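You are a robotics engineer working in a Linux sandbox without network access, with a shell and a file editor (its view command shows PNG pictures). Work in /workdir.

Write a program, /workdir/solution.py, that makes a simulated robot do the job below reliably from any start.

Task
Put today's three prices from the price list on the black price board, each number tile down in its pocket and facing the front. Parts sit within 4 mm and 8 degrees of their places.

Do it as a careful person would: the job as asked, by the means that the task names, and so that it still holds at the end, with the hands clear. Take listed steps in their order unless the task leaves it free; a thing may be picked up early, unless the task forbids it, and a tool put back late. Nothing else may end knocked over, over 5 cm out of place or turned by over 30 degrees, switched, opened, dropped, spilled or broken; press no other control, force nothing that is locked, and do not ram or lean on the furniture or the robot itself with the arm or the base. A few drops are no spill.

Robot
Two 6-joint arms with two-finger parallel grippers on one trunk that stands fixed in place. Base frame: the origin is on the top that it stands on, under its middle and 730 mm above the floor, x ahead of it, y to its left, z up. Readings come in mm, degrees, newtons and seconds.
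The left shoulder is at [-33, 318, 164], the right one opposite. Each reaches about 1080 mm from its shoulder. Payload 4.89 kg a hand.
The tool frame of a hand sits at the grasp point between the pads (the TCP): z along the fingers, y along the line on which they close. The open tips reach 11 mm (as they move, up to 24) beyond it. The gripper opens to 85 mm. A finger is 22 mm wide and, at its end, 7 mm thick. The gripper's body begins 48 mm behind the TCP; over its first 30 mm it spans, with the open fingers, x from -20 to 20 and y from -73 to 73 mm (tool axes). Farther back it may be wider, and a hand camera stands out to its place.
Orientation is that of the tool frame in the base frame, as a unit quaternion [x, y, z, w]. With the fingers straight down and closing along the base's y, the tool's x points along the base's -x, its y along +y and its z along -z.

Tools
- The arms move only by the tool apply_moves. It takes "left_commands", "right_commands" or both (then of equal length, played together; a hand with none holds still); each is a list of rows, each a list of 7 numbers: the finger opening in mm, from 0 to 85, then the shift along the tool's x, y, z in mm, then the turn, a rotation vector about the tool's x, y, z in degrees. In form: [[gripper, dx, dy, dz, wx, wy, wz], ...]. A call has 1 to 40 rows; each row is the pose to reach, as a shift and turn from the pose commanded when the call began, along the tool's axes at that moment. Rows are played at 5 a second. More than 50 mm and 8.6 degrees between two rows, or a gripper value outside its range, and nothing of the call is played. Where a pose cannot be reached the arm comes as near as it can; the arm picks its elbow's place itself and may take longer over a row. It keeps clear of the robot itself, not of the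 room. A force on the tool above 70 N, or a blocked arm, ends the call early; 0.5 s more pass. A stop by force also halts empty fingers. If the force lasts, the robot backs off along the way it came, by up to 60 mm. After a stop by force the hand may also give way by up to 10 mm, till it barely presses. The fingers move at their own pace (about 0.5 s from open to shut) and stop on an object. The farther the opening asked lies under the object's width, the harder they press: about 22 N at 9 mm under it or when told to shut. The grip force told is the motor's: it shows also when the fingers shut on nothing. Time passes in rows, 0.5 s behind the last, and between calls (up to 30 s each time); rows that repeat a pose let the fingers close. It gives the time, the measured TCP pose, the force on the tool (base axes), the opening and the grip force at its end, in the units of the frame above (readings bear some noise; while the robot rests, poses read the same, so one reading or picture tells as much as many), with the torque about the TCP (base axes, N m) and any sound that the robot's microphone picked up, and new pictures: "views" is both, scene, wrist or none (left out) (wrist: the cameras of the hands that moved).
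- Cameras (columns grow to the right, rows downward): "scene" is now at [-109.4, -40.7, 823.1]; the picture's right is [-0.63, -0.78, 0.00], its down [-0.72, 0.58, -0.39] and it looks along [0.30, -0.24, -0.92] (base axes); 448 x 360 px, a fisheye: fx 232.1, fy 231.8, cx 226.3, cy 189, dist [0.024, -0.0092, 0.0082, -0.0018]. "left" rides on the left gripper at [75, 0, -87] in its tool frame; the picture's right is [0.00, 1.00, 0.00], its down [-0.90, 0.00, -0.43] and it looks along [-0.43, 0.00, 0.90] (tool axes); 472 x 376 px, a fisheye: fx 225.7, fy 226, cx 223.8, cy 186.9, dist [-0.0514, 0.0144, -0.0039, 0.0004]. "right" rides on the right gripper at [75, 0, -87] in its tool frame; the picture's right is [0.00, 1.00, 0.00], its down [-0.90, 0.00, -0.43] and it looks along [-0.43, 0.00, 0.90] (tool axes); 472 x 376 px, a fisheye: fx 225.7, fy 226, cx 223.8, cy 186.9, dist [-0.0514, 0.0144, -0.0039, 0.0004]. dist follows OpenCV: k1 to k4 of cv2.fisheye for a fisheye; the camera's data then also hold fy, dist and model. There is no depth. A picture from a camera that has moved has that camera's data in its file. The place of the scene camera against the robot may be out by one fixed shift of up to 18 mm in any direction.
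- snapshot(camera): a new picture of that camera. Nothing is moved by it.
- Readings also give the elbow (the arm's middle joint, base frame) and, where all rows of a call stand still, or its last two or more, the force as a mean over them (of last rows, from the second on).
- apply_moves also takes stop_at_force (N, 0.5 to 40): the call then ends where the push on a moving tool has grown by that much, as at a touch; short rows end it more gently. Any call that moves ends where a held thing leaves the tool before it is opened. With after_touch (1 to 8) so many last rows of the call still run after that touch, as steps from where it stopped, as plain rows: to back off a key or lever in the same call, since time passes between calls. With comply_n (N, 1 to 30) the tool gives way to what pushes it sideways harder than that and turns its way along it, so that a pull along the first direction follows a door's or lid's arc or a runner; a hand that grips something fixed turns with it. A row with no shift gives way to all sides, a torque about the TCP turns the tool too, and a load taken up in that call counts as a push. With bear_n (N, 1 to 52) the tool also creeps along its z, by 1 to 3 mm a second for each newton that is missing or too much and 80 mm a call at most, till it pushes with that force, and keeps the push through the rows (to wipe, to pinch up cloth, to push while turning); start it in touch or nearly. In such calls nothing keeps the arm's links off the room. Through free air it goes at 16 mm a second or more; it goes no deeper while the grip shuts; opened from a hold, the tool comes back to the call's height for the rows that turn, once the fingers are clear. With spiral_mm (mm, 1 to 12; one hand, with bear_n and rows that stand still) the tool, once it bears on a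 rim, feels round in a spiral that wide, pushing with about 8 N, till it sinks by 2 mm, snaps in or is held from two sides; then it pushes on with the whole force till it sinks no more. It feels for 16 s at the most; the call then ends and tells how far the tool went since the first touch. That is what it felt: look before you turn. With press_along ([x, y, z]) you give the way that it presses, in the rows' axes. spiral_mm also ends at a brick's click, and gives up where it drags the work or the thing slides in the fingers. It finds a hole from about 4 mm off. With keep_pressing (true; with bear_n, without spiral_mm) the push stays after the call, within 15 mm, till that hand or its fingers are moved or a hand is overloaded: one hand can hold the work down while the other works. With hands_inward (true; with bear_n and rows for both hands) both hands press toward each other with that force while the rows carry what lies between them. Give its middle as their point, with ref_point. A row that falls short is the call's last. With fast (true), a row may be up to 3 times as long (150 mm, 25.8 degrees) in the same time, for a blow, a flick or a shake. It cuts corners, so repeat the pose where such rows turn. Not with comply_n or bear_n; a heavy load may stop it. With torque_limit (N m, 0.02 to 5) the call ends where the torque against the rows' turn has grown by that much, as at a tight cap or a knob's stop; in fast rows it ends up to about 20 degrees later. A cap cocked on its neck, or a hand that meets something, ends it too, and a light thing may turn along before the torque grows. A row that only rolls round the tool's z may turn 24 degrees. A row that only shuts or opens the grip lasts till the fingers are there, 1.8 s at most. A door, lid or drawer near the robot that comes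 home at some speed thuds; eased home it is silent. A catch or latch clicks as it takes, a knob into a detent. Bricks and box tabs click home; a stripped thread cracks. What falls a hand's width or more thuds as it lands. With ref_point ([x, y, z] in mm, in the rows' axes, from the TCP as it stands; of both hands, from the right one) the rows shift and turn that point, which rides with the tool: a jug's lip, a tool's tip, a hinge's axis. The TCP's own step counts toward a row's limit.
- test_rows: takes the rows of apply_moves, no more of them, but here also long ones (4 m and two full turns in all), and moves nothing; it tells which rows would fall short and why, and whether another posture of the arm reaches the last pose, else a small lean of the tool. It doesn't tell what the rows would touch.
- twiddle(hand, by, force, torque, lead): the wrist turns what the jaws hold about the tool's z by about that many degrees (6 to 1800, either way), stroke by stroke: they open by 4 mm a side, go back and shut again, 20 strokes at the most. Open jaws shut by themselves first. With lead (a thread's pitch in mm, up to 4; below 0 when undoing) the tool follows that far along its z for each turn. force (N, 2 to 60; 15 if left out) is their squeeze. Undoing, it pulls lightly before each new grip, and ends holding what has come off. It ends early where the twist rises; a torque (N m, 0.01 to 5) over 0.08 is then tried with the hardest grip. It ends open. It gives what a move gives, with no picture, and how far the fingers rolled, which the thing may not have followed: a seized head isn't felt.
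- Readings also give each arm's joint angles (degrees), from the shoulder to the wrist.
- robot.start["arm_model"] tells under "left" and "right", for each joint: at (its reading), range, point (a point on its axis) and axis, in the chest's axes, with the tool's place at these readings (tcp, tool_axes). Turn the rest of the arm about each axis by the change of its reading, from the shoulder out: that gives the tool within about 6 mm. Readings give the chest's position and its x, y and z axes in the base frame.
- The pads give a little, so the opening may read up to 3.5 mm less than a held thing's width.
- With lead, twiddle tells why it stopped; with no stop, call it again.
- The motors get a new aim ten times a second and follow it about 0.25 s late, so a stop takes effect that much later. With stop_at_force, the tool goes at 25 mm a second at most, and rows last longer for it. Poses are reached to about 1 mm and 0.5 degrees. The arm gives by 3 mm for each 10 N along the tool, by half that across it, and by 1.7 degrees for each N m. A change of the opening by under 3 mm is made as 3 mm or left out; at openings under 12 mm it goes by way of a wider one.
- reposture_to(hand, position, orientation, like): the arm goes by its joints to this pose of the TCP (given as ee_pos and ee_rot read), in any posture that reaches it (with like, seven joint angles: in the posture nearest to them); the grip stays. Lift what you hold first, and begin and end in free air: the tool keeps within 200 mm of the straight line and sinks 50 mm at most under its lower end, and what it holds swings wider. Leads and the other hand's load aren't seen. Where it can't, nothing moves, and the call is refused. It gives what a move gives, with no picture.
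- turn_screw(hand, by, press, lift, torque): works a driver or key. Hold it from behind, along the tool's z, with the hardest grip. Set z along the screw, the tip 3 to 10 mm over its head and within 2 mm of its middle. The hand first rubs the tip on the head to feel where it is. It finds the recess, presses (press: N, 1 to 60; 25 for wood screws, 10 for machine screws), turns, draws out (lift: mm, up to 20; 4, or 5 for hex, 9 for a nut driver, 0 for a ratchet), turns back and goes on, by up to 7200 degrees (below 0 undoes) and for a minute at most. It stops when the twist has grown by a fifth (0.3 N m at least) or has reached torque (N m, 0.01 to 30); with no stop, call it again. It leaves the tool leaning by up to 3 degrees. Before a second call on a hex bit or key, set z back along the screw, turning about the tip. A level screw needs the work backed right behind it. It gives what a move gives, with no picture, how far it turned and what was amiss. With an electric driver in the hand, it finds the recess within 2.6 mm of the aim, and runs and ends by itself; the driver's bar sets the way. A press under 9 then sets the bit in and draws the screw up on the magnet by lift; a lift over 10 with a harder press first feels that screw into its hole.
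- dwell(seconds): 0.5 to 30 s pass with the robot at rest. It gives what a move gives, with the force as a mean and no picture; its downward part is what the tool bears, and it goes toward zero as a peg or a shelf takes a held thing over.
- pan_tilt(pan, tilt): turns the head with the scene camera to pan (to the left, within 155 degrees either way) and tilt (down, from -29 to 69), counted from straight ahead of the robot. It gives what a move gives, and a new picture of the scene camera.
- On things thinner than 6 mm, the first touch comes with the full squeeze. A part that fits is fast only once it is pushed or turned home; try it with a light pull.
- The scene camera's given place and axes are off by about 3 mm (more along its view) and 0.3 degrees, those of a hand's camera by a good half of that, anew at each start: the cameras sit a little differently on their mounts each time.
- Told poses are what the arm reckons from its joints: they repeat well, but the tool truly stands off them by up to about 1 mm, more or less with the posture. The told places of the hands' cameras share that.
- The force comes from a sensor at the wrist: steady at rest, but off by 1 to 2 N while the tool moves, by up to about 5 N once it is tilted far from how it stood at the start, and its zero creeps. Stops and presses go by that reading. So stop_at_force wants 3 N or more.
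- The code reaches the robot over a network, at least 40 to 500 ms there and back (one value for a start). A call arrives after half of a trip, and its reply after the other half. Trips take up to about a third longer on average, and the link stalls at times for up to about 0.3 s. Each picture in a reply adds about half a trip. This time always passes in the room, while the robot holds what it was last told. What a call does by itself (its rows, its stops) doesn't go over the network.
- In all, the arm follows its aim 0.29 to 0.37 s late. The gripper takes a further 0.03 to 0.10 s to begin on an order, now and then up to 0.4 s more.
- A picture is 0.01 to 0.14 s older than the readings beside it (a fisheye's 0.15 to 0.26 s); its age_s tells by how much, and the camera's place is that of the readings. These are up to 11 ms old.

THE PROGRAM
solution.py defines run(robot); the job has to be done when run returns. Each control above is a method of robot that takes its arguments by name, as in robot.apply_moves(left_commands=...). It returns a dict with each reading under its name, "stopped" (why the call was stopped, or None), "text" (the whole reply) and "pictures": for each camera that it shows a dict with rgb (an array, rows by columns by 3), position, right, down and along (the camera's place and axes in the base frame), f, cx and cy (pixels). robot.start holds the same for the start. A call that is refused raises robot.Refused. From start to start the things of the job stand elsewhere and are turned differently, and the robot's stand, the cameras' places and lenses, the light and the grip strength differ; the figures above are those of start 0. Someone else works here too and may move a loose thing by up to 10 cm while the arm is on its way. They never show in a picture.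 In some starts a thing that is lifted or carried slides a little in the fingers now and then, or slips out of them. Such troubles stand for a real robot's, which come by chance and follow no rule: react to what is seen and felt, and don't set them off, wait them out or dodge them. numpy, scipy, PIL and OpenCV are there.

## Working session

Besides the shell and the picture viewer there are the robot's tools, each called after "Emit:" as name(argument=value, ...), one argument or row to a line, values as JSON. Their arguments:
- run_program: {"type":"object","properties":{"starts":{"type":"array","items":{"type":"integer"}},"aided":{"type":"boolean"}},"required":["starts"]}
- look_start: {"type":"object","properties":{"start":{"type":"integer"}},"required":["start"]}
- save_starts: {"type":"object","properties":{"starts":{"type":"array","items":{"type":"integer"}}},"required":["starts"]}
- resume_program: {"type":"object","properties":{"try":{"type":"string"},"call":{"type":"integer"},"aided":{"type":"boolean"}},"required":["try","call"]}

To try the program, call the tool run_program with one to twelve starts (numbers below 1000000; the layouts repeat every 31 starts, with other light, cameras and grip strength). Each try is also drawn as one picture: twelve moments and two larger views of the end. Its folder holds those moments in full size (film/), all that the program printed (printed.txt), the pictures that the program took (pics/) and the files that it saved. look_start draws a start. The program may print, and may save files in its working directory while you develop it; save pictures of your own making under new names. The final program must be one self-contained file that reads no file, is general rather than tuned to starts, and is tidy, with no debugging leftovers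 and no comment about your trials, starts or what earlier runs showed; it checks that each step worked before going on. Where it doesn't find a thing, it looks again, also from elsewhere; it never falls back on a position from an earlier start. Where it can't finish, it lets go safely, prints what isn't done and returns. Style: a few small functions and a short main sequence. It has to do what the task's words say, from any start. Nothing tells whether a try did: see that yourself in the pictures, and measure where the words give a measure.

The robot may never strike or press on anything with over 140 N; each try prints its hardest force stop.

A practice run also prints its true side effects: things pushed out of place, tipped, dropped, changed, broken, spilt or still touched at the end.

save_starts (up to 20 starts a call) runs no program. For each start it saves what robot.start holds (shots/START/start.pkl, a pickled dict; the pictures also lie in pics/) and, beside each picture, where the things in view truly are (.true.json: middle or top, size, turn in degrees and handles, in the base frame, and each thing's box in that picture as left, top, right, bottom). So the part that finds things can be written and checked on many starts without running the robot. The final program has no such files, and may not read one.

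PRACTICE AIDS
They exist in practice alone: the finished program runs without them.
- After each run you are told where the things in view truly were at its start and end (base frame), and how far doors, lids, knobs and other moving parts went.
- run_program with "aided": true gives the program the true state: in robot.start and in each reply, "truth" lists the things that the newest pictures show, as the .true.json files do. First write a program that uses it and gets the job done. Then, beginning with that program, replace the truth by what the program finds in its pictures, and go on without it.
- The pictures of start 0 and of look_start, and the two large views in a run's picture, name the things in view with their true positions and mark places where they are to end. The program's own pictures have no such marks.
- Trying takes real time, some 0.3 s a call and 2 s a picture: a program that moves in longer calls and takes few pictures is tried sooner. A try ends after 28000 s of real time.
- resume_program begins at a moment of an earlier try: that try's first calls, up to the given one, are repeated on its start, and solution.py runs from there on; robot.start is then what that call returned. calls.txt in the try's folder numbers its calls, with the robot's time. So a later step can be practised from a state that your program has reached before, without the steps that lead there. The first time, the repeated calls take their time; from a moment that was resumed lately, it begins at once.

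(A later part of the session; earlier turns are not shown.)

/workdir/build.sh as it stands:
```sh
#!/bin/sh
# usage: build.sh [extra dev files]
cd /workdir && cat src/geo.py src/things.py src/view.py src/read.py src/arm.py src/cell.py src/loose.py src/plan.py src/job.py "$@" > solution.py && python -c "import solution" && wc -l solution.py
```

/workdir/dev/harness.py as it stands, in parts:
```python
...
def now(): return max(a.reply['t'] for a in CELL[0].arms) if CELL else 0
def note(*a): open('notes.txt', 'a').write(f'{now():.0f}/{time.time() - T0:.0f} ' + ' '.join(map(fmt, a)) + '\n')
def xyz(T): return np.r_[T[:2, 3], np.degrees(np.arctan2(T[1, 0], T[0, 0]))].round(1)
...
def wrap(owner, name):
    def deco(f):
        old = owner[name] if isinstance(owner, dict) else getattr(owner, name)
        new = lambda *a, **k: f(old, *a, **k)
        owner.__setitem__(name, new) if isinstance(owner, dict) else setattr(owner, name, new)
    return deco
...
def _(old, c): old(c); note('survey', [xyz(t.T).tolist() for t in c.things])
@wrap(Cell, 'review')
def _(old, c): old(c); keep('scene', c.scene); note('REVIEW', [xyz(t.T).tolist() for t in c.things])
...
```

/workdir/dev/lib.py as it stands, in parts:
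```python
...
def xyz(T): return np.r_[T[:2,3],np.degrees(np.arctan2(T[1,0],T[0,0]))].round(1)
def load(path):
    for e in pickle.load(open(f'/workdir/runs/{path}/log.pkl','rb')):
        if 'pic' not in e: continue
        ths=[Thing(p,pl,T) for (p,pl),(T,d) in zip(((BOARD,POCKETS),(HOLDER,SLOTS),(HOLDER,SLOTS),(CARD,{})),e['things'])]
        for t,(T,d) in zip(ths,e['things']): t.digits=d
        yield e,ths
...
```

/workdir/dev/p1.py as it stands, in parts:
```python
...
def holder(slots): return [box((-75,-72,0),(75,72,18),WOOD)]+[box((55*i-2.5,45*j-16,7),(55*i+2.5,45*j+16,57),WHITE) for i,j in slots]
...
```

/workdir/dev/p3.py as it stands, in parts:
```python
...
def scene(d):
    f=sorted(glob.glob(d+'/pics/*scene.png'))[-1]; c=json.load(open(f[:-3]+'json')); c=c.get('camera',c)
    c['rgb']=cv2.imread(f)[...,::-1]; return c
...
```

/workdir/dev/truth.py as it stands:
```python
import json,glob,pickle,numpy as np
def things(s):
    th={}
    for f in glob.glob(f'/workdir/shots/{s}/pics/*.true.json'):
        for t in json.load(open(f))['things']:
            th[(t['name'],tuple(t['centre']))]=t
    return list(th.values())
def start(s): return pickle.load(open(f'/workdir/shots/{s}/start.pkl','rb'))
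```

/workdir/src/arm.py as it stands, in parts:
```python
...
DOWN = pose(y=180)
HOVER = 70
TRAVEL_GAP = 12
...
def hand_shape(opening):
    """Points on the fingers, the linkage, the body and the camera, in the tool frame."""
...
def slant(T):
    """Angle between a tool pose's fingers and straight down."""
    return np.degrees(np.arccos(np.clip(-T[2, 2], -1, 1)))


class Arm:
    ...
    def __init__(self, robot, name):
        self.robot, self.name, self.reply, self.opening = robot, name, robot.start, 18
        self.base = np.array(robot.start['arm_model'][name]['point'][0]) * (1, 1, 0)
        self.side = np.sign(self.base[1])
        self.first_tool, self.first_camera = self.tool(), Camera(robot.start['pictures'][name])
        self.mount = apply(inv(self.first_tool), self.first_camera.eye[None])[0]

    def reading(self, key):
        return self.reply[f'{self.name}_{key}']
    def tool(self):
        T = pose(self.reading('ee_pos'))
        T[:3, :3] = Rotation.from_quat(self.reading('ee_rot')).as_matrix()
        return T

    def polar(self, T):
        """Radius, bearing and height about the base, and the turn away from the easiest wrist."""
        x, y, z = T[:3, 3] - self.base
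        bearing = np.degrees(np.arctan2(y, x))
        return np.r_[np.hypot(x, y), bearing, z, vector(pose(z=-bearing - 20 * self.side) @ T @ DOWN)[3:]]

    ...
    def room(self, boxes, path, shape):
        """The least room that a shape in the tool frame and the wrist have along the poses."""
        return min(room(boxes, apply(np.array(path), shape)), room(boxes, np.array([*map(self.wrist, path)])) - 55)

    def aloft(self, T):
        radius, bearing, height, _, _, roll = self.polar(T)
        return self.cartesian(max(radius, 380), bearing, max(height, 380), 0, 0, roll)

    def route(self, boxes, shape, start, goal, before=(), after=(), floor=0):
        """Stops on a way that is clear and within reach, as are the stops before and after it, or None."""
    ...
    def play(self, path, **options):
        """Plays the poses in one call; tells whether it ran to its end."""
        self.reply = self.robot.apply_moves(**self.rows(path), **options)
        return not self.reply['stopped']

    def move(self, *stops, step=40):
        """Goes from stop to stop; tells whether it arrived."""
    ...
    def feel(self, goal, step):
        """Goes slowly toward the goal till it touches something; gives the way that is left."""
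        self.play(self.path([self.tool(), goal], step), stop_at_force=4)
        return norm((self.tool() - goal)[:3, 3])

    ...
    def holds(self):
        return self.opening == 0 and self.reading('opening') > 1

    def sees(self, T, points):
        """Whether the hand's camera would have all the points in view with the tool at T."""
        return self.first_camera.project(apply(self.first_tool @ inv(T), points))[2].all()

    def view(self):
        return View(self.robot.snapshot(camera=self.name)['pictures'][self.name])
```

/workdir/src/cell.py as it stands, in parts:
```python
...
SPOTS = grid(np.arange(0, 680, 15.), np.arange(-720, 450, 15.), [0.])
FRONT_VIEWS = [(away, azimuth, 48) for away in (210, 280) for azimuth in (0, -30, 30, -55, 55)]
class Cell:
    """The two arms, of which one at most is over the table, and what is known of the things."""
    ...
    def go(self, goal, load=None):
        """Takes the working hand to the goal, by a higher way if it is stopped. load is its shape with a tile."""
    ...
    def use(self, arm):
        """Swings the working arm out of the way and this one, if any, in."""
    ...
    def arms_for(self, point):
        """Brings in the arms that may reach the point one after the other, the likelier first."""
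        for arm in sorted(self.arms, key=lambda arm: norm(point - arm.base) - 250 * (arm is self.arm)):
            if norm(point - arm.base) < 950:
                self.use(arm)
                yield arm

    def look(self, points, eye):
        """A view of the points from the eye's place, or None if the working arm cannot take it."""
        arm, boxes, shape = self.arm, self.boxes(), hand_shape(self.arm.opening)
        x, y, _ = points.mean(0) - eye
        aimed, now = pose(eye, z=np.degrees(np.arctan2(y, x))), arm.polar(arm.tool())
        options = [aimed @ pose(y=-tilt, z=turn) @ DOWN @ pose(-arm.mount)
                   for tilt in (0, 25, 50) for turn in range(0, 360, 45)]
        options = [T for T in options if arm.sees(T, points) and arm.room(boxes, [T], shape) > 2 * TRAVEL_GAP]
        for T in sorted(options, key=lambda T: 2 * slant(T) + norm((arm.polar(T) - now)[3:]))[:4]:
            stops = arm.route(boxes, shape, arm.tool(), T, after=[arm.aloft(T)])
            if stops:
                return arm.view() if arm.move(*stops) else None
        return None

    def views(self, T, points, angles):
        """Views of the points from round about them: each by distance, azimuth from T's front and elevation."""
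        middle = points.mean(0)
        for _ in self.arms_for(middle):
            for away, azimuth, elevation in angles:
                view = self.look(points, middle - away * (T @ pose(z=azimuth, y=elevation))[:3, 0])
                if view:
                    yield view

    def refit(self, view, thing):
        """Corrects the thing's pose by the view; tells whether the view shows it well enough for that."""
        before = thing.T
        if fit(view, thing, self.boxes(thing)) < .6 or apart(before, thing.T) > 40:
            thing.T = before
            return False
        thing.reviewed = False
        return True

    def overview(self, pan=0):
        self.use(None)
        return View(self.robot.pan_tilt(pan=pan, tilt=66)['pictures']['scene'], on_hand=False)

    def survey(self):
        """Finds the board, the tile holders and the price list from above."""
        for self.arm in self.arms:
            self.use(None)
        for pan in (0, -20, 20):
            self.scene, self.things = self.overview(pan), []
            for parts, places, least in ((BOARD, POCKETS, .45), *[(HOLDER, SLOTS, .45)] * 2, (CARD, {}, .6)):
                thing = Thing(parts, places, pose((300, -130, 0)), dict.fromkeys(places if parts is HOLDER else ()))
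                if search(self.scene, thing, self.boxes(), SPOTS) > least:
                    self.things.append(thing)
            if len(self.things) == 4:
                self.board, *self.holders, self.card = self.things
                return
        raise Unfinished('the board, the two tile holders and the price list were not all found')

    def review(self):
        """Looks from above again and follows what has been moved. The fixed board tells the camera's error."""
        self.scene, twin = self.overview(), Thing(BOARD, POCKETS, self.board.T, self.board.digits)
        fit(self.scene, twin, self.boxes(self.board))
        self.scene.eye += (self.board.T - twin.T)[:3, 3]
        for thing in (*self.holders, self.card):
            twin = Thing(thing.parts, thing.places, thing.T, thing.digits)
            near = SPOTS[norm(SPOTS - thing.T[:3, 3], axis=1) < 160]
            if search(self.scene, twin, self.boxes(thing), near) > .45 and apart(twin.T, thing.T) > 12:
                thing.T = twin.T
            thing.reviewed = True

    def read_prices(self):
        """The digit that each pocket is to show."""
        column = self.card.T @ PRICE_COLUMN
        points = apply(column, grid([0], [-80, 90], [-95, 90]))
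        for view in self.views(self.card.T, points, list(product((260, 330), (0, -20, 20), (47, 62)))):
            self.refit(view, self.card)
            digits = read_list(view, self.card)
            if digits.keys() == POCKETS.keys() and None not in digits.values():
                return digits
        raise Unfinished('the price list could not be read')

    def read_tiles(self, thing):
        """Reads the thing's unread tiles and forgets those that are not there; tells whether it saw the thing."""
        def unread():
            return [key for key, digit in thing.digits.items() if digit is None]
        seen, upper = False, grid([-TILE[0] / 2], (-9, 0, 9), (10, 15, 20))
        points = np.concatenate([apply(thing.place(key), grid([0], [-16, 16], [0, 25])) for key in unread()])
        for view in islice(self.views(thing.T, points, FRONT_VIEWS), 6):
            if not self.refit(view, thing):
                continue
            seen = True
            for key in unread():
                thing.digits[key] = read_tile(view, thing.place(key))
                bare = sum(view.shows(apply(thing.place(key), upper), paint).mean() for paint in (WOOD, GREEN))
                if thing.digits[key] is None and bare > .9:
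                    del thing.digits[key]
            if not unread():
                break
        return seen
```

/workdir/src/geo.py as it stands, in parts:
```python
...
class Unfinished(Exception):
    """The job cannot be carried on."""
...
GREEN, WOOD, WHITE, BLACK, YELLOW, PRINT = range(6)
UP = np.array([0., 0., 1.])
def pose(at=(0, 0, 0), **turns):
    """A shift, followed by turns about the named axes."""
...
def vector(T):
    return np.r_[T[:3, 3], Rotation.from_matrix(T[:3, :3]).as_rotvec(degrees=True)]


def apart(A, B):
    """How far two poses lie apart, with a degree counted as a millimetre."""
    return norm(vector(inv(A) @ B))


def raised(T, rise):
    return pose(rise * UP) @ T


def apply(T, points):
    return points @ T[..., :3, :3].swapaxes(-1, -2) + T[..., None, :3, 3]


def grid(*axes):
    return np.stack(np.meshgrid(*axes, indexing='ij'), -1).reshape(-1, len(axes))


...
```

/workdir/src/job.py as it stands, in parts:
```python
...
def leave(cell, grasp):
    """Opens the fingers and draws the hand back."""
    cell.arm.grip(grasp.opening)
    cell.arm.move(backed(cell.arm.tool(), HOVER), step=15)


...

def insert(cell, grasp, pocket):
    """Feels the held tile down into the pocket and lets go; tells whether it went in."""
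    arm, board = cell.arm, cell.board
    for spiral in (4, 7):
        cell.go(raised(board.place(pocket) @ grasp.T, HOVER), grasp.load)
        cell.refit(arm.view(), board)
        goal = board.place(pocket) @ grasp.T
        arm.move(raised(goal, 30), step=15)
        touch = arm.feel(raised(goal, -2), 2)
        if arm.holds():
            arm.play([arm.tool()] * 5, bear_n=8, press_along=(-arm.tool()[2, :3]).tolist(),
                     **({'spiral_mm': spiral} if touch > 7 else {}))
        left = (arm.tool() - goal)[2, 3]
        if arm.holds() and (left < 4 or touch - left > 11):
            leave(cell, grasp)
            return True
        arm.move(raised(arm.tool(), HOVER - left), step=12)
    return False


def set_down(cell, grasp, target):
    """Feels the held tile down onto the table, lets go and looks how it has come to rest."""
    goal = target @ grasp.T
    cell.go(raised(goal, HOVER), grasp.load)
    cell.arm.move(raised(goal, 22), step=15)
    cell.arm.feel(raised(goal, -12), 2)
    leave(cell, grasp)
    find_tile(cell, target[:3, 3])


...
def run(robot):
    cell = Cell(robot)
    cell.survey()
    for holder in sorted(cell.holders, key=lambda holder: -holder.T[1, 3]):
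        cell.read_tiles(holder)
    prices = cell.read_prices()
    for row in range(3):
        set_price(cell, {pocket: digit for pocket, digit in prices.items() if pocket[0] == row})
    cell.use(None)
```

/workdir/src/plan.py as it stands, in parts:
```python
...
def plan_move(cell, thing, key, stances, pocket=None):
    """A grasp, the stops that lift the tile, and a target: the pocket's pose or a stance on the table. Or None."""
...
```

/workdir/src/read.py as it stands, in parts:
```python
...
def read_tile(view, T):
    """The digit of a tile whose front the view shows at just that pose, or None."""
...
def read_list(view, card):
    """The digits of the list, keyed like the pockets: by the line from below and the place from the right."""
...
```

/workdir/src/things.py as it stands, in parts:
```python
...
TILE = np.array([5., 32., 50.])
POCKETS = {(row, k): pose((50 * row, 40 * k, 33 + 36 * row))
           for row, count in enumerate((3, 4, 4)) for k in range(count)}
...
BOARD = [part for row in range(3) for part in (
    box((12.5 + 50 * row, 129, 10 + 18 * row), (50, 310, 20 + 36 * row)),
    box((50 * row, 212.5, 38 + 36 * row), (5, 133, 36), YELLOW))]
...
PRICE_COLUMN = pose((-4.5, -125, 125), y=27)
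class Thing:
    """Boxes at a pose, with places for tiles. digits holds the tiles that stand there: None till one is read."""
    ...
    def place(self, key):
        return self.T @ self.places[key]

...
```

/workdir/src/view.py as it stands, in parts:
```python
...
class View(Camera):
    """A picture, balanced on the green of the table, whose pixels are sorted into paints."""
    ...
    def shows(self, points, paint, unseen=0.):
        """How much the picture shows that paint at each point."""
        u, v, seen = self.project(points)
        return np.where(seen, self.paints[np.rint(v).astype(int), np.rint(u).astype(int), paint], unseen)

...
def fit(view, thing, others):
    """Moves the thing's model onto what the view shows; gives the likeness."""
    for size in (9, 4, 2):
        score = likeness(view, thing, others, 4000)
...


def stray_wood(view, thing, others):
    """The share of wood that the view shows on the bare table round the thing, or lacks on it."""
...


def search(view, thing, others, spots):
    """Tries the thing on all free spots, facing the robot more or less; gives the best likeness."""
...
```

```bash
cd /workdir && python - <<'E'
s=open('src/cell.py').read()
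old=s[s.index("    def look(self"):s.index("    def views(self")]
s=s.replace(old,'''    def view_from(self, options):
        """A view from the first of a few tool poses that the working arm can take and leave again, or None."""
        arm, boxes, shape = self.arm, self.boxes(), hand_shape(self.arm.opening)
        for T in islice((T for T in options if arm.room(boxes, [T], shape) > 2 * TRAVEL_GAP), 4):
            stops = arm.route(boxes, shape, arm.tool(), T, after=[arm.aloft(T)])
            if stops:
                return arm.view() if arm.move(*stops) else None
        return None

    def look(self, points, eye):
        """A view of the points from the eye's place, or None."""
        arm = self.arm
        x, y, _ = points.mean(0) - eye
        aimed, now = pose(eye, z=np.degrees(np.arctan2(y, x))), arm.polar(arm.tool())
        options = [aimed @ pose(y=-tilt, z=turn) @ DOWN @ pose(-arm.mount)
                   for tilt in (0, 25, 50) for turn in range(0, 360, 45)]
        options = [T for T in options if arm.sees(T, points)]
        return self.view_from(sorted(options, key=lambda T: 2 * slant(T) + norm((arm.polar(T) - now)[3:])))

''')
old=s[s.index("    def refit(self"):s.index("    def overview(")]
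s=s.replace(old,'''    def refit(self, view, thing):
        """Corrects the thing's pose by the view; tells whether the view shows it well enough for that."""
        before, others = thing.T, self.boxes(thing)
        if (fit(view, thing, others) < .6 or apart(before, thing.T) > 45
                or thing in self.holders and stray_wood(view, thing, others) > .15):
            thing.T = before
            return False
        thing.reviewed = False
        return True

    def calibrate(self):
        """Looks down on the pockets with the wrist rolled four ways, to place both them and the hand's camera."""
        arm, board, middle = self.arm, self.board, pose((50, 60, 0))
        options = [board.T @ middle @ pose(190 * UP, z=roll) @ DOWN @ pose((-40, 0, 0)) for roll in range(0, 360, 90)]
        equations, found, arm.camera_error = [], [], np.zeros(3)
        for T in sorted(options, key=lambda T: arm.polar(T)[5]):
            view = self.view_from([T])
            if view and self.refit(view, board):
                equations.append(np.c_[np.eye(2), -T[:2, :2]])
                found.append(vector(board.T @ middle))
        if not found:
            raise Unfinished(f'the {arm.name} hand cannot see the pockets')
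        equations.append(.3 * np.eye(4)[2:])
        x, y, *error = np.linalg.lstsq(np.vstack(equations), np.r_[np.array(found)[:, :2].ravel(), 0, 0])[0]
        arm.camera_error[:2], board.T = error, pose((x, y, 0), z=np.median(found, 0)[5]) @ inv(middle)

''')
s=s.replace("if norm(point - arm.base) < 950:","if norm(point - arm.base) < 900:")
old=s[s.index("    def review(self"):]
s=s.replace(old,'''    def review(self):
        """Looks from above again and follows what has been moved. The fixed board tells the camera's error."""
        self.scene, twin = self.overview(), Thing(BOARD, POCKETS, self.board.T, self.board.digits)
        fit(self.scene, twin, self.boxes(self.board))
        self.scene.eye += (self.board.T - twin.T)[:3, 3]
        for thing in (*self.holders, self.card):
            twin = Thing(thing.parts, thing.places, thing.T, thing.digits)
            near = SPOTS[norm(SPOTS - thing.T[:3, 3], axis=1) < 160]
            if search(self.scene, twin, self.boxes(thing), near) > .45 and apart(twin.T, thing.T) > 15:
                thing.T = twin.T
            thing.reviewed = True

    def read_prices(self):
        """The digit that each pocket is to show."""
        for _ in range(3):
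            points = apply(self.card.T @ PRICE_COLUMN, grid([0], [-80, 90], [-95, 90]))
            for view in islice(self.views(self.card.T, points, list(product((260, 330), (0, -20, 20), (47, 62)))), 4):
                self.refit(view, self.card)
                digits = read_list(view, self.card)
                if digits.keys() == POCKETS.keys() and None not in digits.values():
                    return digits
            self.review()
        raise Unfinished('the price list could not be read')

    def read_tiles(self, thing):
        """Reads the thing's unread tiles and forgets those that are not there; tells whether it saw the thing."""
        def unread():
            return [key for key, digit in thing.digits.items() if digit is None]
        seen, upper = False, grid([-TILE[0] / 2], (-9, 0, 9), (10, 15, 20))
        points = np.concatenate([apply(thing.place(key), grid([0], [-16, 16], [0, 25])) for key in unread()])
        for view in islice(self.views(thing.T, points, FRONT_VIEWS), 5):
            if thing is not self.board and not self.refit(view, thing):
                continue
            seen = True
            for key in unread():
                thing.digits[key] = read_tile(view, thing.place(key))
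                bare = sum(view.shows(apply(thing.place(key), upper), paint).mean() for paint in (WOOD, GREEN))
                if thing.digits[key] is None and bare > .9:
                    del thing.digits[key]
            if not unread():
                break
        return seen

    def read_holder(self, holder):
        for _ in range(3):
            if self.read_tiles(holder):
                return
            self.review()
        raise Unfinished('a tile holder could not be seen from near by')
''')
open('src/cell.py','w').write(s)
s=open('src/arm.py').read()
s=s.replace("self.first_camera.eye[None])[0]\n","self.first_camera.eye[None])[0]\n        self.camera_error = np.zeros(3)\n")
s=s.replace("""        return View(self.robot.snapshot(camera=self.name)['pictures'][self.name])
""","""        picture = self.robot.snapshot(camera=self.name)['pictures'][self.name]
        return View({**picture, 'position': picture['position'] + self.tool()[:3, :3] @ self.camera_error})
""")
open('src/arm.py','w').write(s)
s=open('src/job.py').read()
old=s[s.index("def insert("):s.index("def set_down(")]
s=s.replace(old,'''def insert(cell, grasp, pocket):
    """Feels the held tile down into the pocket and lets go; tells whether it went in."""
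    arm, goal = cell.arm, cell.board.place(pocket) @ grasp.T
    for spiral in (4, 8):
        cell.go(raised(goal, HOVER), grasp.load)
        arm.move(raised(goal, 30), step=15)
        touch = arm.feel(raised(goal, -2), 2) - 2
        if arm.holds():
            arm.play([arm.tool()] * 5, bear_n=8, press_along=(-arm.tool()[2, :3]).tolist(),
                     **({'spiral_mm': spiral} if touch > 8 else {}))
        left = (arm.tool() - goal)[2, 3]
        if arm.holds() and (left < 8 or touch - left > 10):
            leave(cell, grasp)
            return True
        arm.move(raised(arm.tool(), HOVER - left), step=12)
    return False


''')
s=s.replace("""    for holder in sorted(cell.holders, key=lambda holder: -holder.T[1, 3]):
        cell.read_tiles(holder)
""","""    for arm, holder in zip(cell.arms, sorted(cell.holders, key=lambda holder: -holder.T[1, 3])):
        cell.use(arm)
        cell.calibrate()
        cell.read_holder(holder)
""")
open('src/job.py','w').write(s)
s=open('dev/harness.py').read()
s=s.replace("@wrap(Cell, 'review')","""@wrap(Cell, 'calibrate')
def _(old, c): old(c); note('calib', c.arm.name, c.arm.camera_error, xyz(c.board.T))
@wrap(Cell, 'review')""")
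s=s.replace("f'{now():.0f}/{time.time() - T0:.0f} '","f'{now():.0f}/{time.process_time():.0f} '")
open('dev/harness.py','w').write(s)
E
cat > dev/prof.py <<'E'
exec(open('/workdir/dev/lib.py').read())
import truth,cProfile,pstats
class R:
    start=truth.start(1)
    def test_rows(s,**k): return {'text':'ok'}
c=Cell(R()); e,ths=list(load('014_start1'))[3]; c.things=ths; c.board,*c.holders,c.card=ths; c.arm=c.arms[1]
def f():
    for h,k in ((ths[2],(1,1)),(ths[1],(1,1))): plan_move(c,h,k,None,c.board.place((1,1)))
cProfile.run('f()','/tmp/p'); pstats.Stats('/tmp/p').sort_stats('cumtime').print_stats(16)
E
export OMP_NUM_THREADS=1 OPENBLAS_NUM_THREADS=1; python dev/prof.py | tail -22 | cut -c1-130
```

```text
   Ordered by: cumulative time
   List reduced from 170 to 16 due to restriction <16>

   ncalls  tottime  percall  cumtime  percall filename:lineno(function)
        1    0.000    0.000    2.021    2.021 {built-in method builtins.exec}
        1    0.000    0.000    2.021    2.021 <string>:1(<module>)
        1    0.000    0.000    2.021    2.021 /workdir/dev/prof.py:7(f)
        2    0.000    0.000    2.021    1.010 plan:86(plan_move)
     1034    0.006    0.000    1.824    0.002 arm:84(room)
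        2    0.007    0.004    1.692    0.846 plan:26(grasps)
      506    0.002    0.000    1.582    0.003 plan:20(room)
 3973/445    0.001    0.000    1.576    0.004 {built-in method builtins.min}
      756    0.001    0.000    1.576    0.002 plan:40(<genexpr>)
     2068    0.006    0.000    1.540    0.001 geo:106(room)
     2164    1.189    0.001    1.525    0.001 geo:97(distance)
        4    0.000    0.000    0.304    0.076 arm:92(route)
     2466    0.047    0.000    0.251    0.000 arm:74(wrist)
    93564    0.034    0.000    0.225    0.000 {method 'sum' of 'numpy.ndarray' objects}
        8    0.000    0.000    0.210    0.026 arm:96(<genexpr>)
        4    0.000    0.000    0.210    0.052 {built-in method builtins.next}
```

```bash
cd /workdir && ./build.sh dev/harness.py
```

```text
1092 solution.py
```

Emit:
run_program(
  starts=[29,20,11,19,24,10],
)

```text
start 29: the program ran to its end; ended at 846 s after 749 calls; force stops 0; side effects: none; picture: runs/015_start29/film.png
truly, at the start (base frame, mm): number two tile middle [190.0, 45.0, 32.0], turned -117.0 degrees; number four tile middle [141.0, 70.0, 32.0], turned -117.0 degrees; number five tile middle [280.0, -459.0, 32.0], turned -87.0 degrees; number zero tile middle [259.0, 61.0, 32.0], turned -117.0 degrees; number one tile middle [210.0, 86.0, 32.0], turned -117.0 degrees; number nine tile middle [170.0, -464.0, 32.0], turned -87.0 degrees; number zero tile middle [239.0, 21.0, 32.0], turned -117.0 degrees; number zero tile middle [219.0, -20.0, 32.0], turned -117.0 degrees; number eight tile middle [230.0, -552.0, 32.0], turned -87.0 degrees; number seven tile middle [227.0, -507.0, 32.0], turned -87.0 degrees; number five tile middle [282.0, -504.0, 32.0], turned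 -87.0 degrees; price list middle [510.0, -152.0, 133.0], turned -94.0 degrees; number three tile middle [170.0, 5.0, 32.0], turned -117.0 degrees; tile holder middle [190.0, 45.0, 9.0], turned -117.0 degrees; number three tile middle [161.0, 110.0, 32.0], turned -117.0 degrees
truly, at the end (base frame, mm): number two tile middle [337.0, -228.0, 105.0], turned -90.0 degrees; number four tile middle [337.0, -268.0, 105.0], turned -91.0 degrees; number five tile middle [337.0, -308.0, 105.0], turned -90.0 degrees; number zero tile middle [337.0, -348.0, 105.0], turned -90.0 degrees; number one tile middle [287.0, -228.0, 69.0], turned -90.0 degrees; number nine tile middle [287.0, -268.0, 69.0], turned -90.0 degrees; number zero tile middle [287.0, -308.0, 69.0], turned -90.0 degrees; number zero tile middle [287.0, -348.0, 69.0], turned -90.0 degrees; number eight tile middle [237.0, -268.0, 33.0], turned -90.0 degrees; number seven tile middle [237.0, -308.0, 33.0], turned -90.0 degrees; number five tile middle [237.0, -348.0, 33.0], turned -90.0 degrees; mill rotor middle [420.0, 535.0, 66.0], turned -90.0 degrees
end 846 1016

start 20: the program ran to its end; ended at 517 s after 464 calls; force stops 0; side effects: none; picture: runs/015_start20/film.png
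truly, at the start (base frame, mm): number two tile middle [351.0, 22.0, 32.0], turned -78.0 degrees; number four tile middle [298.0, 10.0, 32.0], turned -78.0 degrees; number five tile middle [304.0, -496.0, 32.0], turned -101.0 degrees; number zero tile middle [396.0, 77.0, 32.0], turned -78.0 degrees; number one tile middle [342.0, 66.0, 32.0], turned -78.0 degrees; number nine tile middle [196.0, -474.0, 32.0], turned -101.0 degrees; number zero tile middle [405.0, 33.0, 32.0], turned -78.0 degrees; number zero tile middle [415.0, -11.0, 32.0], turned -78.0 degrees; number eight tile middle [232.0, -573.0, 32.0], turned -101.0 degrees; number seven tile middle [241.0, -529.0, 32.0], turned -101.0 degrees; number five tile middle [295.0, -540.0, 32.0], turned -101.0 degrees; number three tile middle [361.0, -22.0, 32.0], turned -78.0 degrees; tile holder middle [351.0, 22.0, 9.0], turned -78.0 degrees; number three tile middle [288.0, 54.0, 32.0], turned -78.0 degrees; price list middle [497.0, -331.0, 133.0], turned -103.0 degrees; number six tile middle [286.0, -584.0, 32.0], turned -101.0 degrees
truly, at the end (base frame, mm): number two tile middle [352.0, 22.0, 32.0], turned -78.0 degrees; number four tile middle [298.0, 10.0, 32.0], turned -78.0 degrees; number five tile middle [304.0, -496.0, 32.0], turned -101.0 degrees; number zero tile middle [396.0, 77.0, 32.0], turned -78.0 degrees; number one tile middle [287.0, -228.0, 69.0], turned -90.0 degrees; number nine tile middle [287.0, -268.0, 69.0], turned -90.0 degrees; number zero tile middle [287.0, -308.0, 69.0], turned -90.0 degrees; number zero tile middle [287.0, -348.0, 69.0], turned -90.0 degrees; number eight tile middle [237.0, -268.0, 33.0], turned -90.0 degrees; number seven tile middle [237.0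, -308.0, 33.0], turned -89.0 degrees; number five tile middle [237.0, -348.0, 33.0], turned -90.0 degrees; number six tile middle [250.0, -485.0, 32.0], turned -101.0 degrees; price list middle [497.0, -331.0, 133.0], turned -103.0 degrees; tile holder middle [241.0, -529.0, 9.0], turned -101.0 degrees; number three tile middle [362.0, -22.0, 32.0], turned -78.0 degrees; number six tile middle [286.0, -584.0, 32.0], turned -101.0 degrees
      ~~~~~~~~~~~~~~~^^^^^^^^^^^^^^^^
  File "solution.py", line 500, in remoteness
    thing, _ = self.source(digit)
               ~~~~~~~~~~~^^^^^^^
  File "solution.py", line 496, in source
    raise Unfinished(f'there is no tile with a {digit}')
<run_path>.Unfinished: there is no tile with a 5

start 11: the program ran to its end; ended at 682 s after 542 calls; force stops 0; side effects: none; picture: runs/015_start11/film.png
truly, at the start (base frame, mm): number two tile middle [85.0, 218.0, 32.0], turned -99.0 degrees; number five tile middle [266.0, -300.0, 32.0], turned -64.0 degrees; number zero tile middle [146.0, 254.0, 32.0], turned -99.0 degrees; number one tile middle [92.0, 263.0, 32.0], turned -99.0 degrees; number nine tile middle [167.0, -348.0, 32.0], turned -64.0 degrees; number zero tile middle [139.0, 209.0, 32.0], turned -99.0 degrees; number zero tile middle [132.0, 165.0, 32.0], turned -99.0 degrees; number eight tile middle [256.0, -405.0, 32.0], turned -64.0 degrees; number seven tile middle [236.0, -364.0, 32.0], turned -64.0 degrees; number five tile middle [286.0, -340.0, 32.0], turned -64.0 degrees; price list middle [383.0, 2.0, 133.0], turned -79.0 degrees; number six tile middle [305.0, -381.0, 32.0], turned -64.0 degrees; number six tile middle [217.0, -324.0, 32.0], turned -64.0 degrees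; tile holder middle [236.0, -364.0, 9.0], turned -64.0 degrees
truly, at the end (base frame, mm): number two tile middle [187.0, -78.0, 105.0], turned -90.0 degrees; number four tile middle [187.0, -118.0, 105.0], turned -90.0 degrees; number five tile middle [187.0, -158.0, 105.0], turned -90.0 degrees; number zero tile middle [187.0, -198.0, 105.0], turned -90.0 degrees; number one tile middle [137.0, -78.0, 69.0], turned -90.0 degrees; number nine tile middle [137.0, -118.0, 69.0], turned -90.0 degrees; number zero tile middle [137.0, -158.0, 69.0], turned -90.0 degrees; number zero tile middle [137.0, -199.0, 69.0], turned -90.0 degrees; number eight tile middle [87.0, -118.0, 33.0], turned -90.0 degrees; number seven tile middle [86.0, -158.0, 33.0], turned -90.0 degrees; number five tile middle [87.0, -198.0, 33.0], turned -90.0 degrees
end 682 789

start 19: the program ran to its end; ended at 811 s after 611 calls; force stops 2, the hardest at 93 N; side effects: none; picture: runs/015_start19/film.png
truly, at the start (base frame, mm): number two tile middle [109.0, 211.0, 32.0], turned -123.0 degrees; number five tile middle [281.0, -269.0, 32.0], turned -79.0 degrees; number zero tile middle [179.0, 218.0, 32.0], turned -123.0 degrees; number one tile middle [133.0, 248.0, 32.0], turned -123.0 degrees; number nine tile middle [173.0, -290.0, 32.0], turned -79.0 degrees; number zero tile middle [155.0, 180.0, 32.0], turned -123.0 degrees; number zero tile middle [130.0, 143.0, 32.0], turned -123.0 degrees; number eight tile middle [245.0, -368.0, 32.0], turned -79.0 degrees; number seven tile middle [236.0, -324.0, 32.0], turned -79.0 degrees; number five tile middle [290.0, -313.0, 32.0], turned -79.0 degrees; price list middle [388.0, 6.0, 133.0], turned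 -76.0 degrees; number six tile middle [299.0, -357.0, 32.0], turned -79.0 degrees; number six tile middle [227.0, -279.0, 32.0], turned -79.0 degrees; tile holder middle [236.0, -324.0, 9.0], turned -79.0 degrees
truly, at the end (base frame, mm): number two tile middle [187.0, -78.0, 105.0], turned -90.0 degrees; number four tile middle [187.0, -118.0, 105.0], turned -90.0 degrees; number five tile middle [187.0, -158.0, 105.0], turned -90.0 degrees; number zero tile middle [187.0, -198.0, 105.0], turned -90.0 degrees; number one tile middle [137.0, -78.0, 69.0], turned -90.0 degrees; number nine tile middle [137.0, -118.0, 69.0], turned -90.0 degrees; number zero tile middle [137.0, -158.0, 69.0], turned -90.0 degrees; number zero tile middle [137.0, -198.0, 69.0], turned -90.0 degrees; number eight tile middle [87.0, -118.0, 33.0], turned -90.0 degrees; number seven tile middle [87.0, -158.0, 33.0], turned -90.0 degrees; number five tile middle [87.0, -198.0, 33.0], turned -90.0 degrees
end 811 916

start 24: the program ran to its end; ended at 660 s after 971 calls; force stops 0; side effects: none; picture: runs/015_start24/film.png
truly, at the start (base frame, mm): number two tile middle [254.0, 17.0, 32.0], turned -62.0 degrees; number four tile middle [205.0, -8.0, 32.0], turned -62.0 degrees; number five tile middle [358.0, -523.0, 32.0], turned -88.0 degrees; number zero tile middle [282.0, 82.0, 32.0], turned -62.0 degrees; number one tile middle [233.0, 57.0, 32.0], turned -62.0 degrees; number nine tile middle [248.0, -527.0, 32.0], turned -88.0 degrees; number zero tile middle [303.0, 43.0, 32.0], turned -62.0 degrees; number zero tile middle [324.0, 3.0, 32.0], turned -62.0 degrees; number eight tile middle [307.0, -615.0, 32.0], turned -88.0 degrees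; number seven tile middle [305.0, -570.0, 32.0], turned -88.0 degrees; number five tile middle [360.0, -568.0, 32.0], turned -88.0 degrees; price list middle [524.0, -208.0, 133.0], turned -93.0 degrees; number three tile middle [275.0, -23.0, 32.0], turned -62.0 degrees; tile holder middle [254.0, 17.0, 9.0], turned -62.0 degrees
truly, at the end (base frame, mm): number two tile middle [254.0, 17.0, 32.0], turned -62.0 degrees; number four tile middle [205.0, -8.0, 32.0], turned -62.0 degrees; number five tile middle [358.0, -523.0, 32.0], turned -88.0 degrees; number zero tile middle [282.0, 82.0, 32.0], turned -62.0 degrees; number one tile middle [233.0, 57.0, 32.0], turned -62.0 degrees; number nine tile middle [248.0, -527.0, 32.0], turned -88.0 degrees; number zero tile middle [303.0, 43.0, 32.0], turned -62.0 degrees; number zero tile middle [324.0, 3.0, 32.0], turned -62.0 degrees; number eight tile middle [307.0, -615.0, 32.0], turned -88.0 degrees; number seven tile middle [466.0, -600.0, 25.0], turned -45.0 degrees; number five tile middle [187.0, -398.0, 33.0], turned -90.0 degrees; number six tile middle [362.0, -613.0, 32.0], turned -88.0 degrees; number six tile middle [303.0, -525.0, 32.0], turned -88.0 degrees; tile holder middle [305.0, -570.0, 9.0], turned -88.0 degrees; price list middle [524.0, -208.0, 133.0], turned -93.0 degrees; mill rotor middle [370.0, 485.0, 66.0], turned -90.0 degrees
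^^^^^^^^^^^^^^^^
  File "solution.py", line 999, in set_price
    fill(cell, pocket, wanted[pocket])
    ~~~~^^^^^^^^^^^^^^^^^^^^^^^^^^^^^^
  File "solution.py", line 991, in fill
    raise Unfinished(f'a {digit} would not go into its pocket')
<run_path>.Unfinished: a 7 would not go into its pocket

start 10: the program ran to its end; ended at 830 s after 644 calls; force stops 0; side effects: none; picture: runs/015_start10/film.png
truly, at the start (base frame, mm): number two tile middle [227.0, 73.0, 32.0], turned -98.0 degrees; number four tile middle [172.0, 80.0, 32.0], turned -98.0 degrees; number five tile middle [299.0, -466.0, 32.0], turned -79.0 degrees; number zero tile middle [287.0, 110.0, 32.0], turned -98.0 degrees; number one tile middle [233.0, 117.0, 32.0], turned -98.0 degrees; number nine tile middle [191.0, -486.0, 32.0], turned -79.0 degrees; number zero tile middle [281.0, 65.0, 32.0], turned -98.0 degrees; number zero tile middle [275.0, 20.0, 32.0], turned -98.0 degrees; number eight tile middle [262.0, -564.0, 32.0], turned -79.0 degrees; number seven tile middle [253.0, -520.0, 32.0], turned -79.0 degrees; number five tile middle [308.0, -510.0, 32.0], turned -79.0 degrees; price list middle [503.0, -123.0, 133.0], turned -88.0 degrees; number three tile middle [220.0, 28.0, 32.0], turned -98.0 degrees; tile holder middle [227.0, 73.0, 9.0], turned -98.0 degrees; number three tile middle [178.0, 125.0, 32.0], turned -98.0 degrees
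truly, at the end (base frame, mm): number two tile middle [337.0, -228.0, 105.0], turned -89.0 degrees; number four tile middle [337.0, -269.0, 105.0], turned -90.0 degrees; number five tile middle [337.0, -308.0, 105.0], turned -90.0 degrees; number zero tile middle [337.0, -348.0, 105.0], turned -90.0 degrees; number one tile middle [287.0, -229.0, 69.0], turned -90.0 degrees; number nine tile middle [287.0, -268.0, 69.0], turned -90.0 degrees; number zero tile middle [287.0, -309.0, 69.0], turned -90.0 degrees; number zero tile middle [287.0, -349.0, 69.0], turned -90.0 degrees; number eight tile middle [237.0, -268.0, 33.0], turned -90.0 degrees; number seven tile middle [237.0, -308.0, 33.0], turned -90.0 degrees; number five tile middle [237.0, -349.0, 33.0], turned -90.0 degrees; mill rotor middle [420.0, 535.0, 66.0], turned -90.0 degrees
end 830 988
```

```bash
cd /workdir; cat > dev/n.sh <<'E'
#!/bin/sh
# brief notes: hides routine lines
grep -v "^ *File\|~~\|\^^\|  feel \[.\{8,24\}\] 1[78]\.[0-9] None\|feel .*, 1[3-6]\.[0-9]*\] [45]\.[0-9] stopped\|bear 4 .*it sank\|plan . holder pocket [a-z]* tests [3-9] w 5.0 slant 0\|fit [0-9]* \(holder\|board\) 0\.[89]" /workdir/runs/$1/notes.txt | cut -c1-${2:-190}
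E
chmod +x dev/n.sh; for s in 19 20; do echo == $s; dev/n.sh 015_start$s; done; echo == 24; dev/n.sh 015_start24 | head -24
```

```text
== 19
12/8 survey [[93.3, -206.9, 0.2], [242.1, -334.3, 11.9], [116.6, 203.5, -33.1], [366.4, -11.2, 14.3]]
39/10 calib left [1.92, 2.33, 0.0] [87.0, -197.3, -0.1]
58/12 read holder True -43321000
93/13 calib right [-0.76, -0.81, 0.0] [87.2, -197.1, 0.0]
127/17 fit 13 holder 0.08 [255.0, -400.6, -25.4] d [19.8, -77.8, -36.8]
156/19 read holder True --N876655
161/20 fit 15 card 0.74 [364.7, -6.2, 14.6] d [-1.7, 5.0, 0.3]
161/20 prices 24501900875
204/21   feel [-0.07, 0.27, 5.11] 4.9 stopped in row 16 (r
206/21   bear None [0.3, 0.4, -0.2] 4.9 None
210/22 plan 7 holder pocket right tests 15 w 5.0 slant 30 area 283 lift 1 to [87.0, -157.0, 33.0]
249/23 plan 8 holder pocket right tests 15 w 5.0 slant 30 area 283 lift 1 to [87.0, -117.0, 33.0]
297/24 read board True 578--------
297/25 plan None holder STANCE0 right tests 35 w 5.0 slant 30 area 287 lift 1 to [390.0, -300.0, 25.0]
359/27 FIT_TILE 20 5 [390.0, -300.0, 15.0] [388.6, -298.2, 25.0, -0.0, -0.0, 89.1] 457.52
359/27   turned [0.0, -0.0, 1.0] None
359/28 plan None tile STANCE0 right tests 3 w 5.0 slant 0 area 550 lift 1 to [435.0, -375.0, 25.0]
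383/28   feel [0.1, 0.0, 12.21] 4.9 stopped in row 14 (r
394/28   SHORT right [565.8, -451.9, 116.3, -46.6, 173.9, 0.0] [548.1, -430.1, 117.7, -54.4, 171.2, 0.2] 18.0 stopped in row 10 (right hand): the force on the tool passed its limit at 70 N (
410/28   SHORT right [578.3, -449.8, 132.7, 127.3, 127.3, -0.0] [542.0, -470.8, 129.3, 116.6, 131.8, 6.7] 18.0 stopped in row 12 (right hand): the force on the tool passed its limit at 93 N 
413/28   SHORT right [415.5, -341.5, 172.5, 78.7, 136.3, -17.5] [413.7, -344.0, 175.3, 77.8, 137.9, -19.0] 18.0 None
446/32 FIT_TILE 25 5 [435.0, -375.0, 15.0] [434.4, -373.8, 25.0, -0.0, 0.0, 91.6] 615.19
446/32   turned [0.0, -0.0, 1.0] 9
464/33 plan 9 tile pocket right tests 4 w 5.0 slant 0 area 550 lift 1 to [137.0, -117.0, 69.0]
586/37 plan 1 holder pocket left tests 7 w 5.0 slant 15 area 561 lift 1 to [137.0, -77.0, 69.0]
614/37   feel [0.01, 0.05, 1.52] 4.9 stopped in row 17 (l
616/37   bear None [0.0, -0.3, -0.1] 4.9 None
638/37 read board True 5780091----
666/38   feel [0.36, -0.1, 1.91] 4.9 stopped in row 17 (r
668/38   bear None [0.1, 0.1, 0.0] 4.9 None
721/40 plan 4 holder pocket left tests 7 w 5.0 slant 15 area 561 lift 1 to [187.0, -117.0, 105.0]
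747/40   feel [-0.62, 0.01, 2.12] 4.9 stopped in row 17 (l
749/40   bear None [0.1, -0.2, -0.1] 4.9 None
753/41 plan 2 holder pocket left tests 7 w 5.0 slant 15 area 561 lift 1 to [187.0, -77.0, 105.0]
778/41   feel [0.21, 0.21, 1.12] 4.9 stopped in row 17 (l
780/41   bear None [0.1, -0.3, -0.1] 4.9 None
800/42 read board True 57800910542
811/42 END {'test': 333}
== 20
17/9 survey [[251.5, -359.6, 4.2], [354.1, 21.3, 12.4], [246.2, -535.3, -11.7], [473.4, -323.4, -13.9]]
35/9 fit 0 board 0.62 [246.8, -353.3, 4.9] d [-4.7, 6.3, 0.7]
44/10 fit 2 board 0.78 [238.8, -348.7, -0.1] d [2.5, 1.2, -0.2]
44/10 calib left [-0.79, -0.81, 0.0] [239.3, -349.7, 0.1]
48/10 read holder True -43321000
75/12 calib right [1.02, -0.13, 0.0] [237.4, -348.2, 0.2]
86/13 fit 7 holder 0.7 [240.7, -529.9, -11.0] d [-5.5, 5.4, 0.7]
111/14 fit 10 holder 0.56 [238.0, -530.7, -9.8] d [-3.0, -1.8, 2.2]
116/15 read holder True --N87665-
120/15 fit 12 card 0.71 [474.8, -328.0, -13.4] d [1.4, -4.6, 0.5]
120/15 prices 24501900875
120/17 plan 5 holder pocket right tests 29 w 5.0 slant 30 area 283 lift 1 to [237.0, -348.0, 33.0]
159/19 plan 7 holder pocket right tests 41 NONE
159/20 plan 7 holder STANCE0 right tests 7 w 5.0 slant 15 area 561 lift 1 to [390.0, -615.0, 25.0]
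193/20   feel [0.31, 0.19, 12.22] 4.8 stopped in row 14 (r
214/22 FIT_TILE 15 5 [390.0, -615.0, 15.0] [390.5, -615.4, 25.0, -0.0, -0.0, 45.8] 638.6
214/22   turned [0.0, -0.0, 1.0] 7
214/23 plan 7 tile pocket right tests 19 w 5.0 slant 15 area 548 lift 1 to [237.0, -308.0, 33.0]
306/25   bear 4 [-0.4, -0.9, -12.3] 4.8 None
315/25 read board True 578--------
315/26 plan None holder STANCE0 right tests 42 w 32.0 slant 30 area 110 lift 1 to [390.0, -615.0, 25.0]
335/26   feel [0.22, -0.74, 0.22] 44.9 None
350/27   feel [0.04, 0.16, 12.42] 31.9 stopped in row 13 (r
371/28 FIT_TILE 22 5 [390.0, -615.0, 15.0] [390.4, -616.1, 25.0, -0.0, 0.0, -45.0] 634.89
371/28   turned [-0.0, -0.0, 1.0] 9
371/29 plan 9 tile pocket right tests 11 w 5.0 slant 15 area 561 lift 1 to [287.0, -268.0, 69.0]
435/31   feel [-0.24, -0.04, 1.81] 4.8 stopped in row 17 (r
437/31   bear None [0.3, -0.1, -0.1] 4.8 None
516/33 read board True 5780091----
516/33 Traceback (most recent call last):
    try: old(robot); note('END', COUNT); print('end', round(now()), round(time.time() - T0))
    set_price(cell, {pocket: digit for pocket, digit in prices.items() if pocket[0] == row})
    for pocket in sorted(wanted, key=lambda pocket: cell.remoteness(wanted[pocket])):
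    for pocket in sorted(wanted, key=lambda pocket: cell.remoteness(wanted[pocket])):
    thing, _ = self.source(digit)
    raise Unfinished(f'there is no tile with a {digit}')
<run_path>.Unfinished: there is no tile with a 5

== 24
17/9 survey [[188.8, -394.5, 0.0], [257.9, 23.3, 27.3], [309.7, -569.1, 2.6], [496.0, -197.5, -2.4]]
38/10 calib left [2.34, -1.87, 0.0] [186.4, -398.5, -0.0]
46/11 read holder True -43321000
69/12 calib right [-0.45, -0.04, 0.0] [187.4, -398.8, 0.0]
76/12 read holder True --9876655
81/13 fit 8 card 0.7 [497.4, -207.5, -3.7] d [1.4, -10.0, -1.3]
81/13 prices 24501900875
81/15 plan 5 holder pocket right tests 47 w 5.0 slant 45 area 299 lift 1 to [187.0, -399.0, 33.0]
124/17 plan 7 holder pocket right tests 46 NONE
124/18 plan 7 holder STANCE0 right tests 3 w 5.0 slant 0 area 550 lift 1 to [180.0, -720.0, 25.0]
156/18   feel [0.5, -0.4, 11.71] 4.9 stopped in row 14 (r
173/21 FIT_TILE 11 5 [180.0, -720.0, 15.0] [180.0, -719.8, 25.0, 0.0, -0.0, -0.8] 630.61
173/21   turned [0.0, -0.0, 1.0] 7
173/22 plan 7 tile pocket right tests 36 NONE
173/22 plan 7 tile STANCE0 right tests 3 w 5.0 slant 0 area 550 lift 1 to [450.0, -720.0, 25.0]
198/23   feel [0.3, -0.3, 11.61] 4.9 stopped in row 14 (r
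215/24 FIT_TILE 16 5 [450.0, -720.0, 15.0] [449.9, -720.1, 25.0, 0.0, 0.0, 45.1] 684.65
215/24   turned [-0.0, 0.0, 1.0] 7
215/27 plan 7 tile pocket right tests 52 NONE
215/27 plan 7 tile STANCE0 right tests 3 w 5.0 slant 0 area 550 lift 1 to [465.0, -630.0, 25.0]
244/27   feel [0.2, -0.2, 12.51] 4.9 stopped in row 14 (r
262/29 FIT_TILE 21 5 [465.0, -630.0, 15.0] [464.4, -630.5, 25.0, 0.0, -0.0, 46.0] 654.51
262/29   turned [0.0, -0.0, 1.0] 7
262/30 plan 7 tile pocket right tests 38 NONE
```

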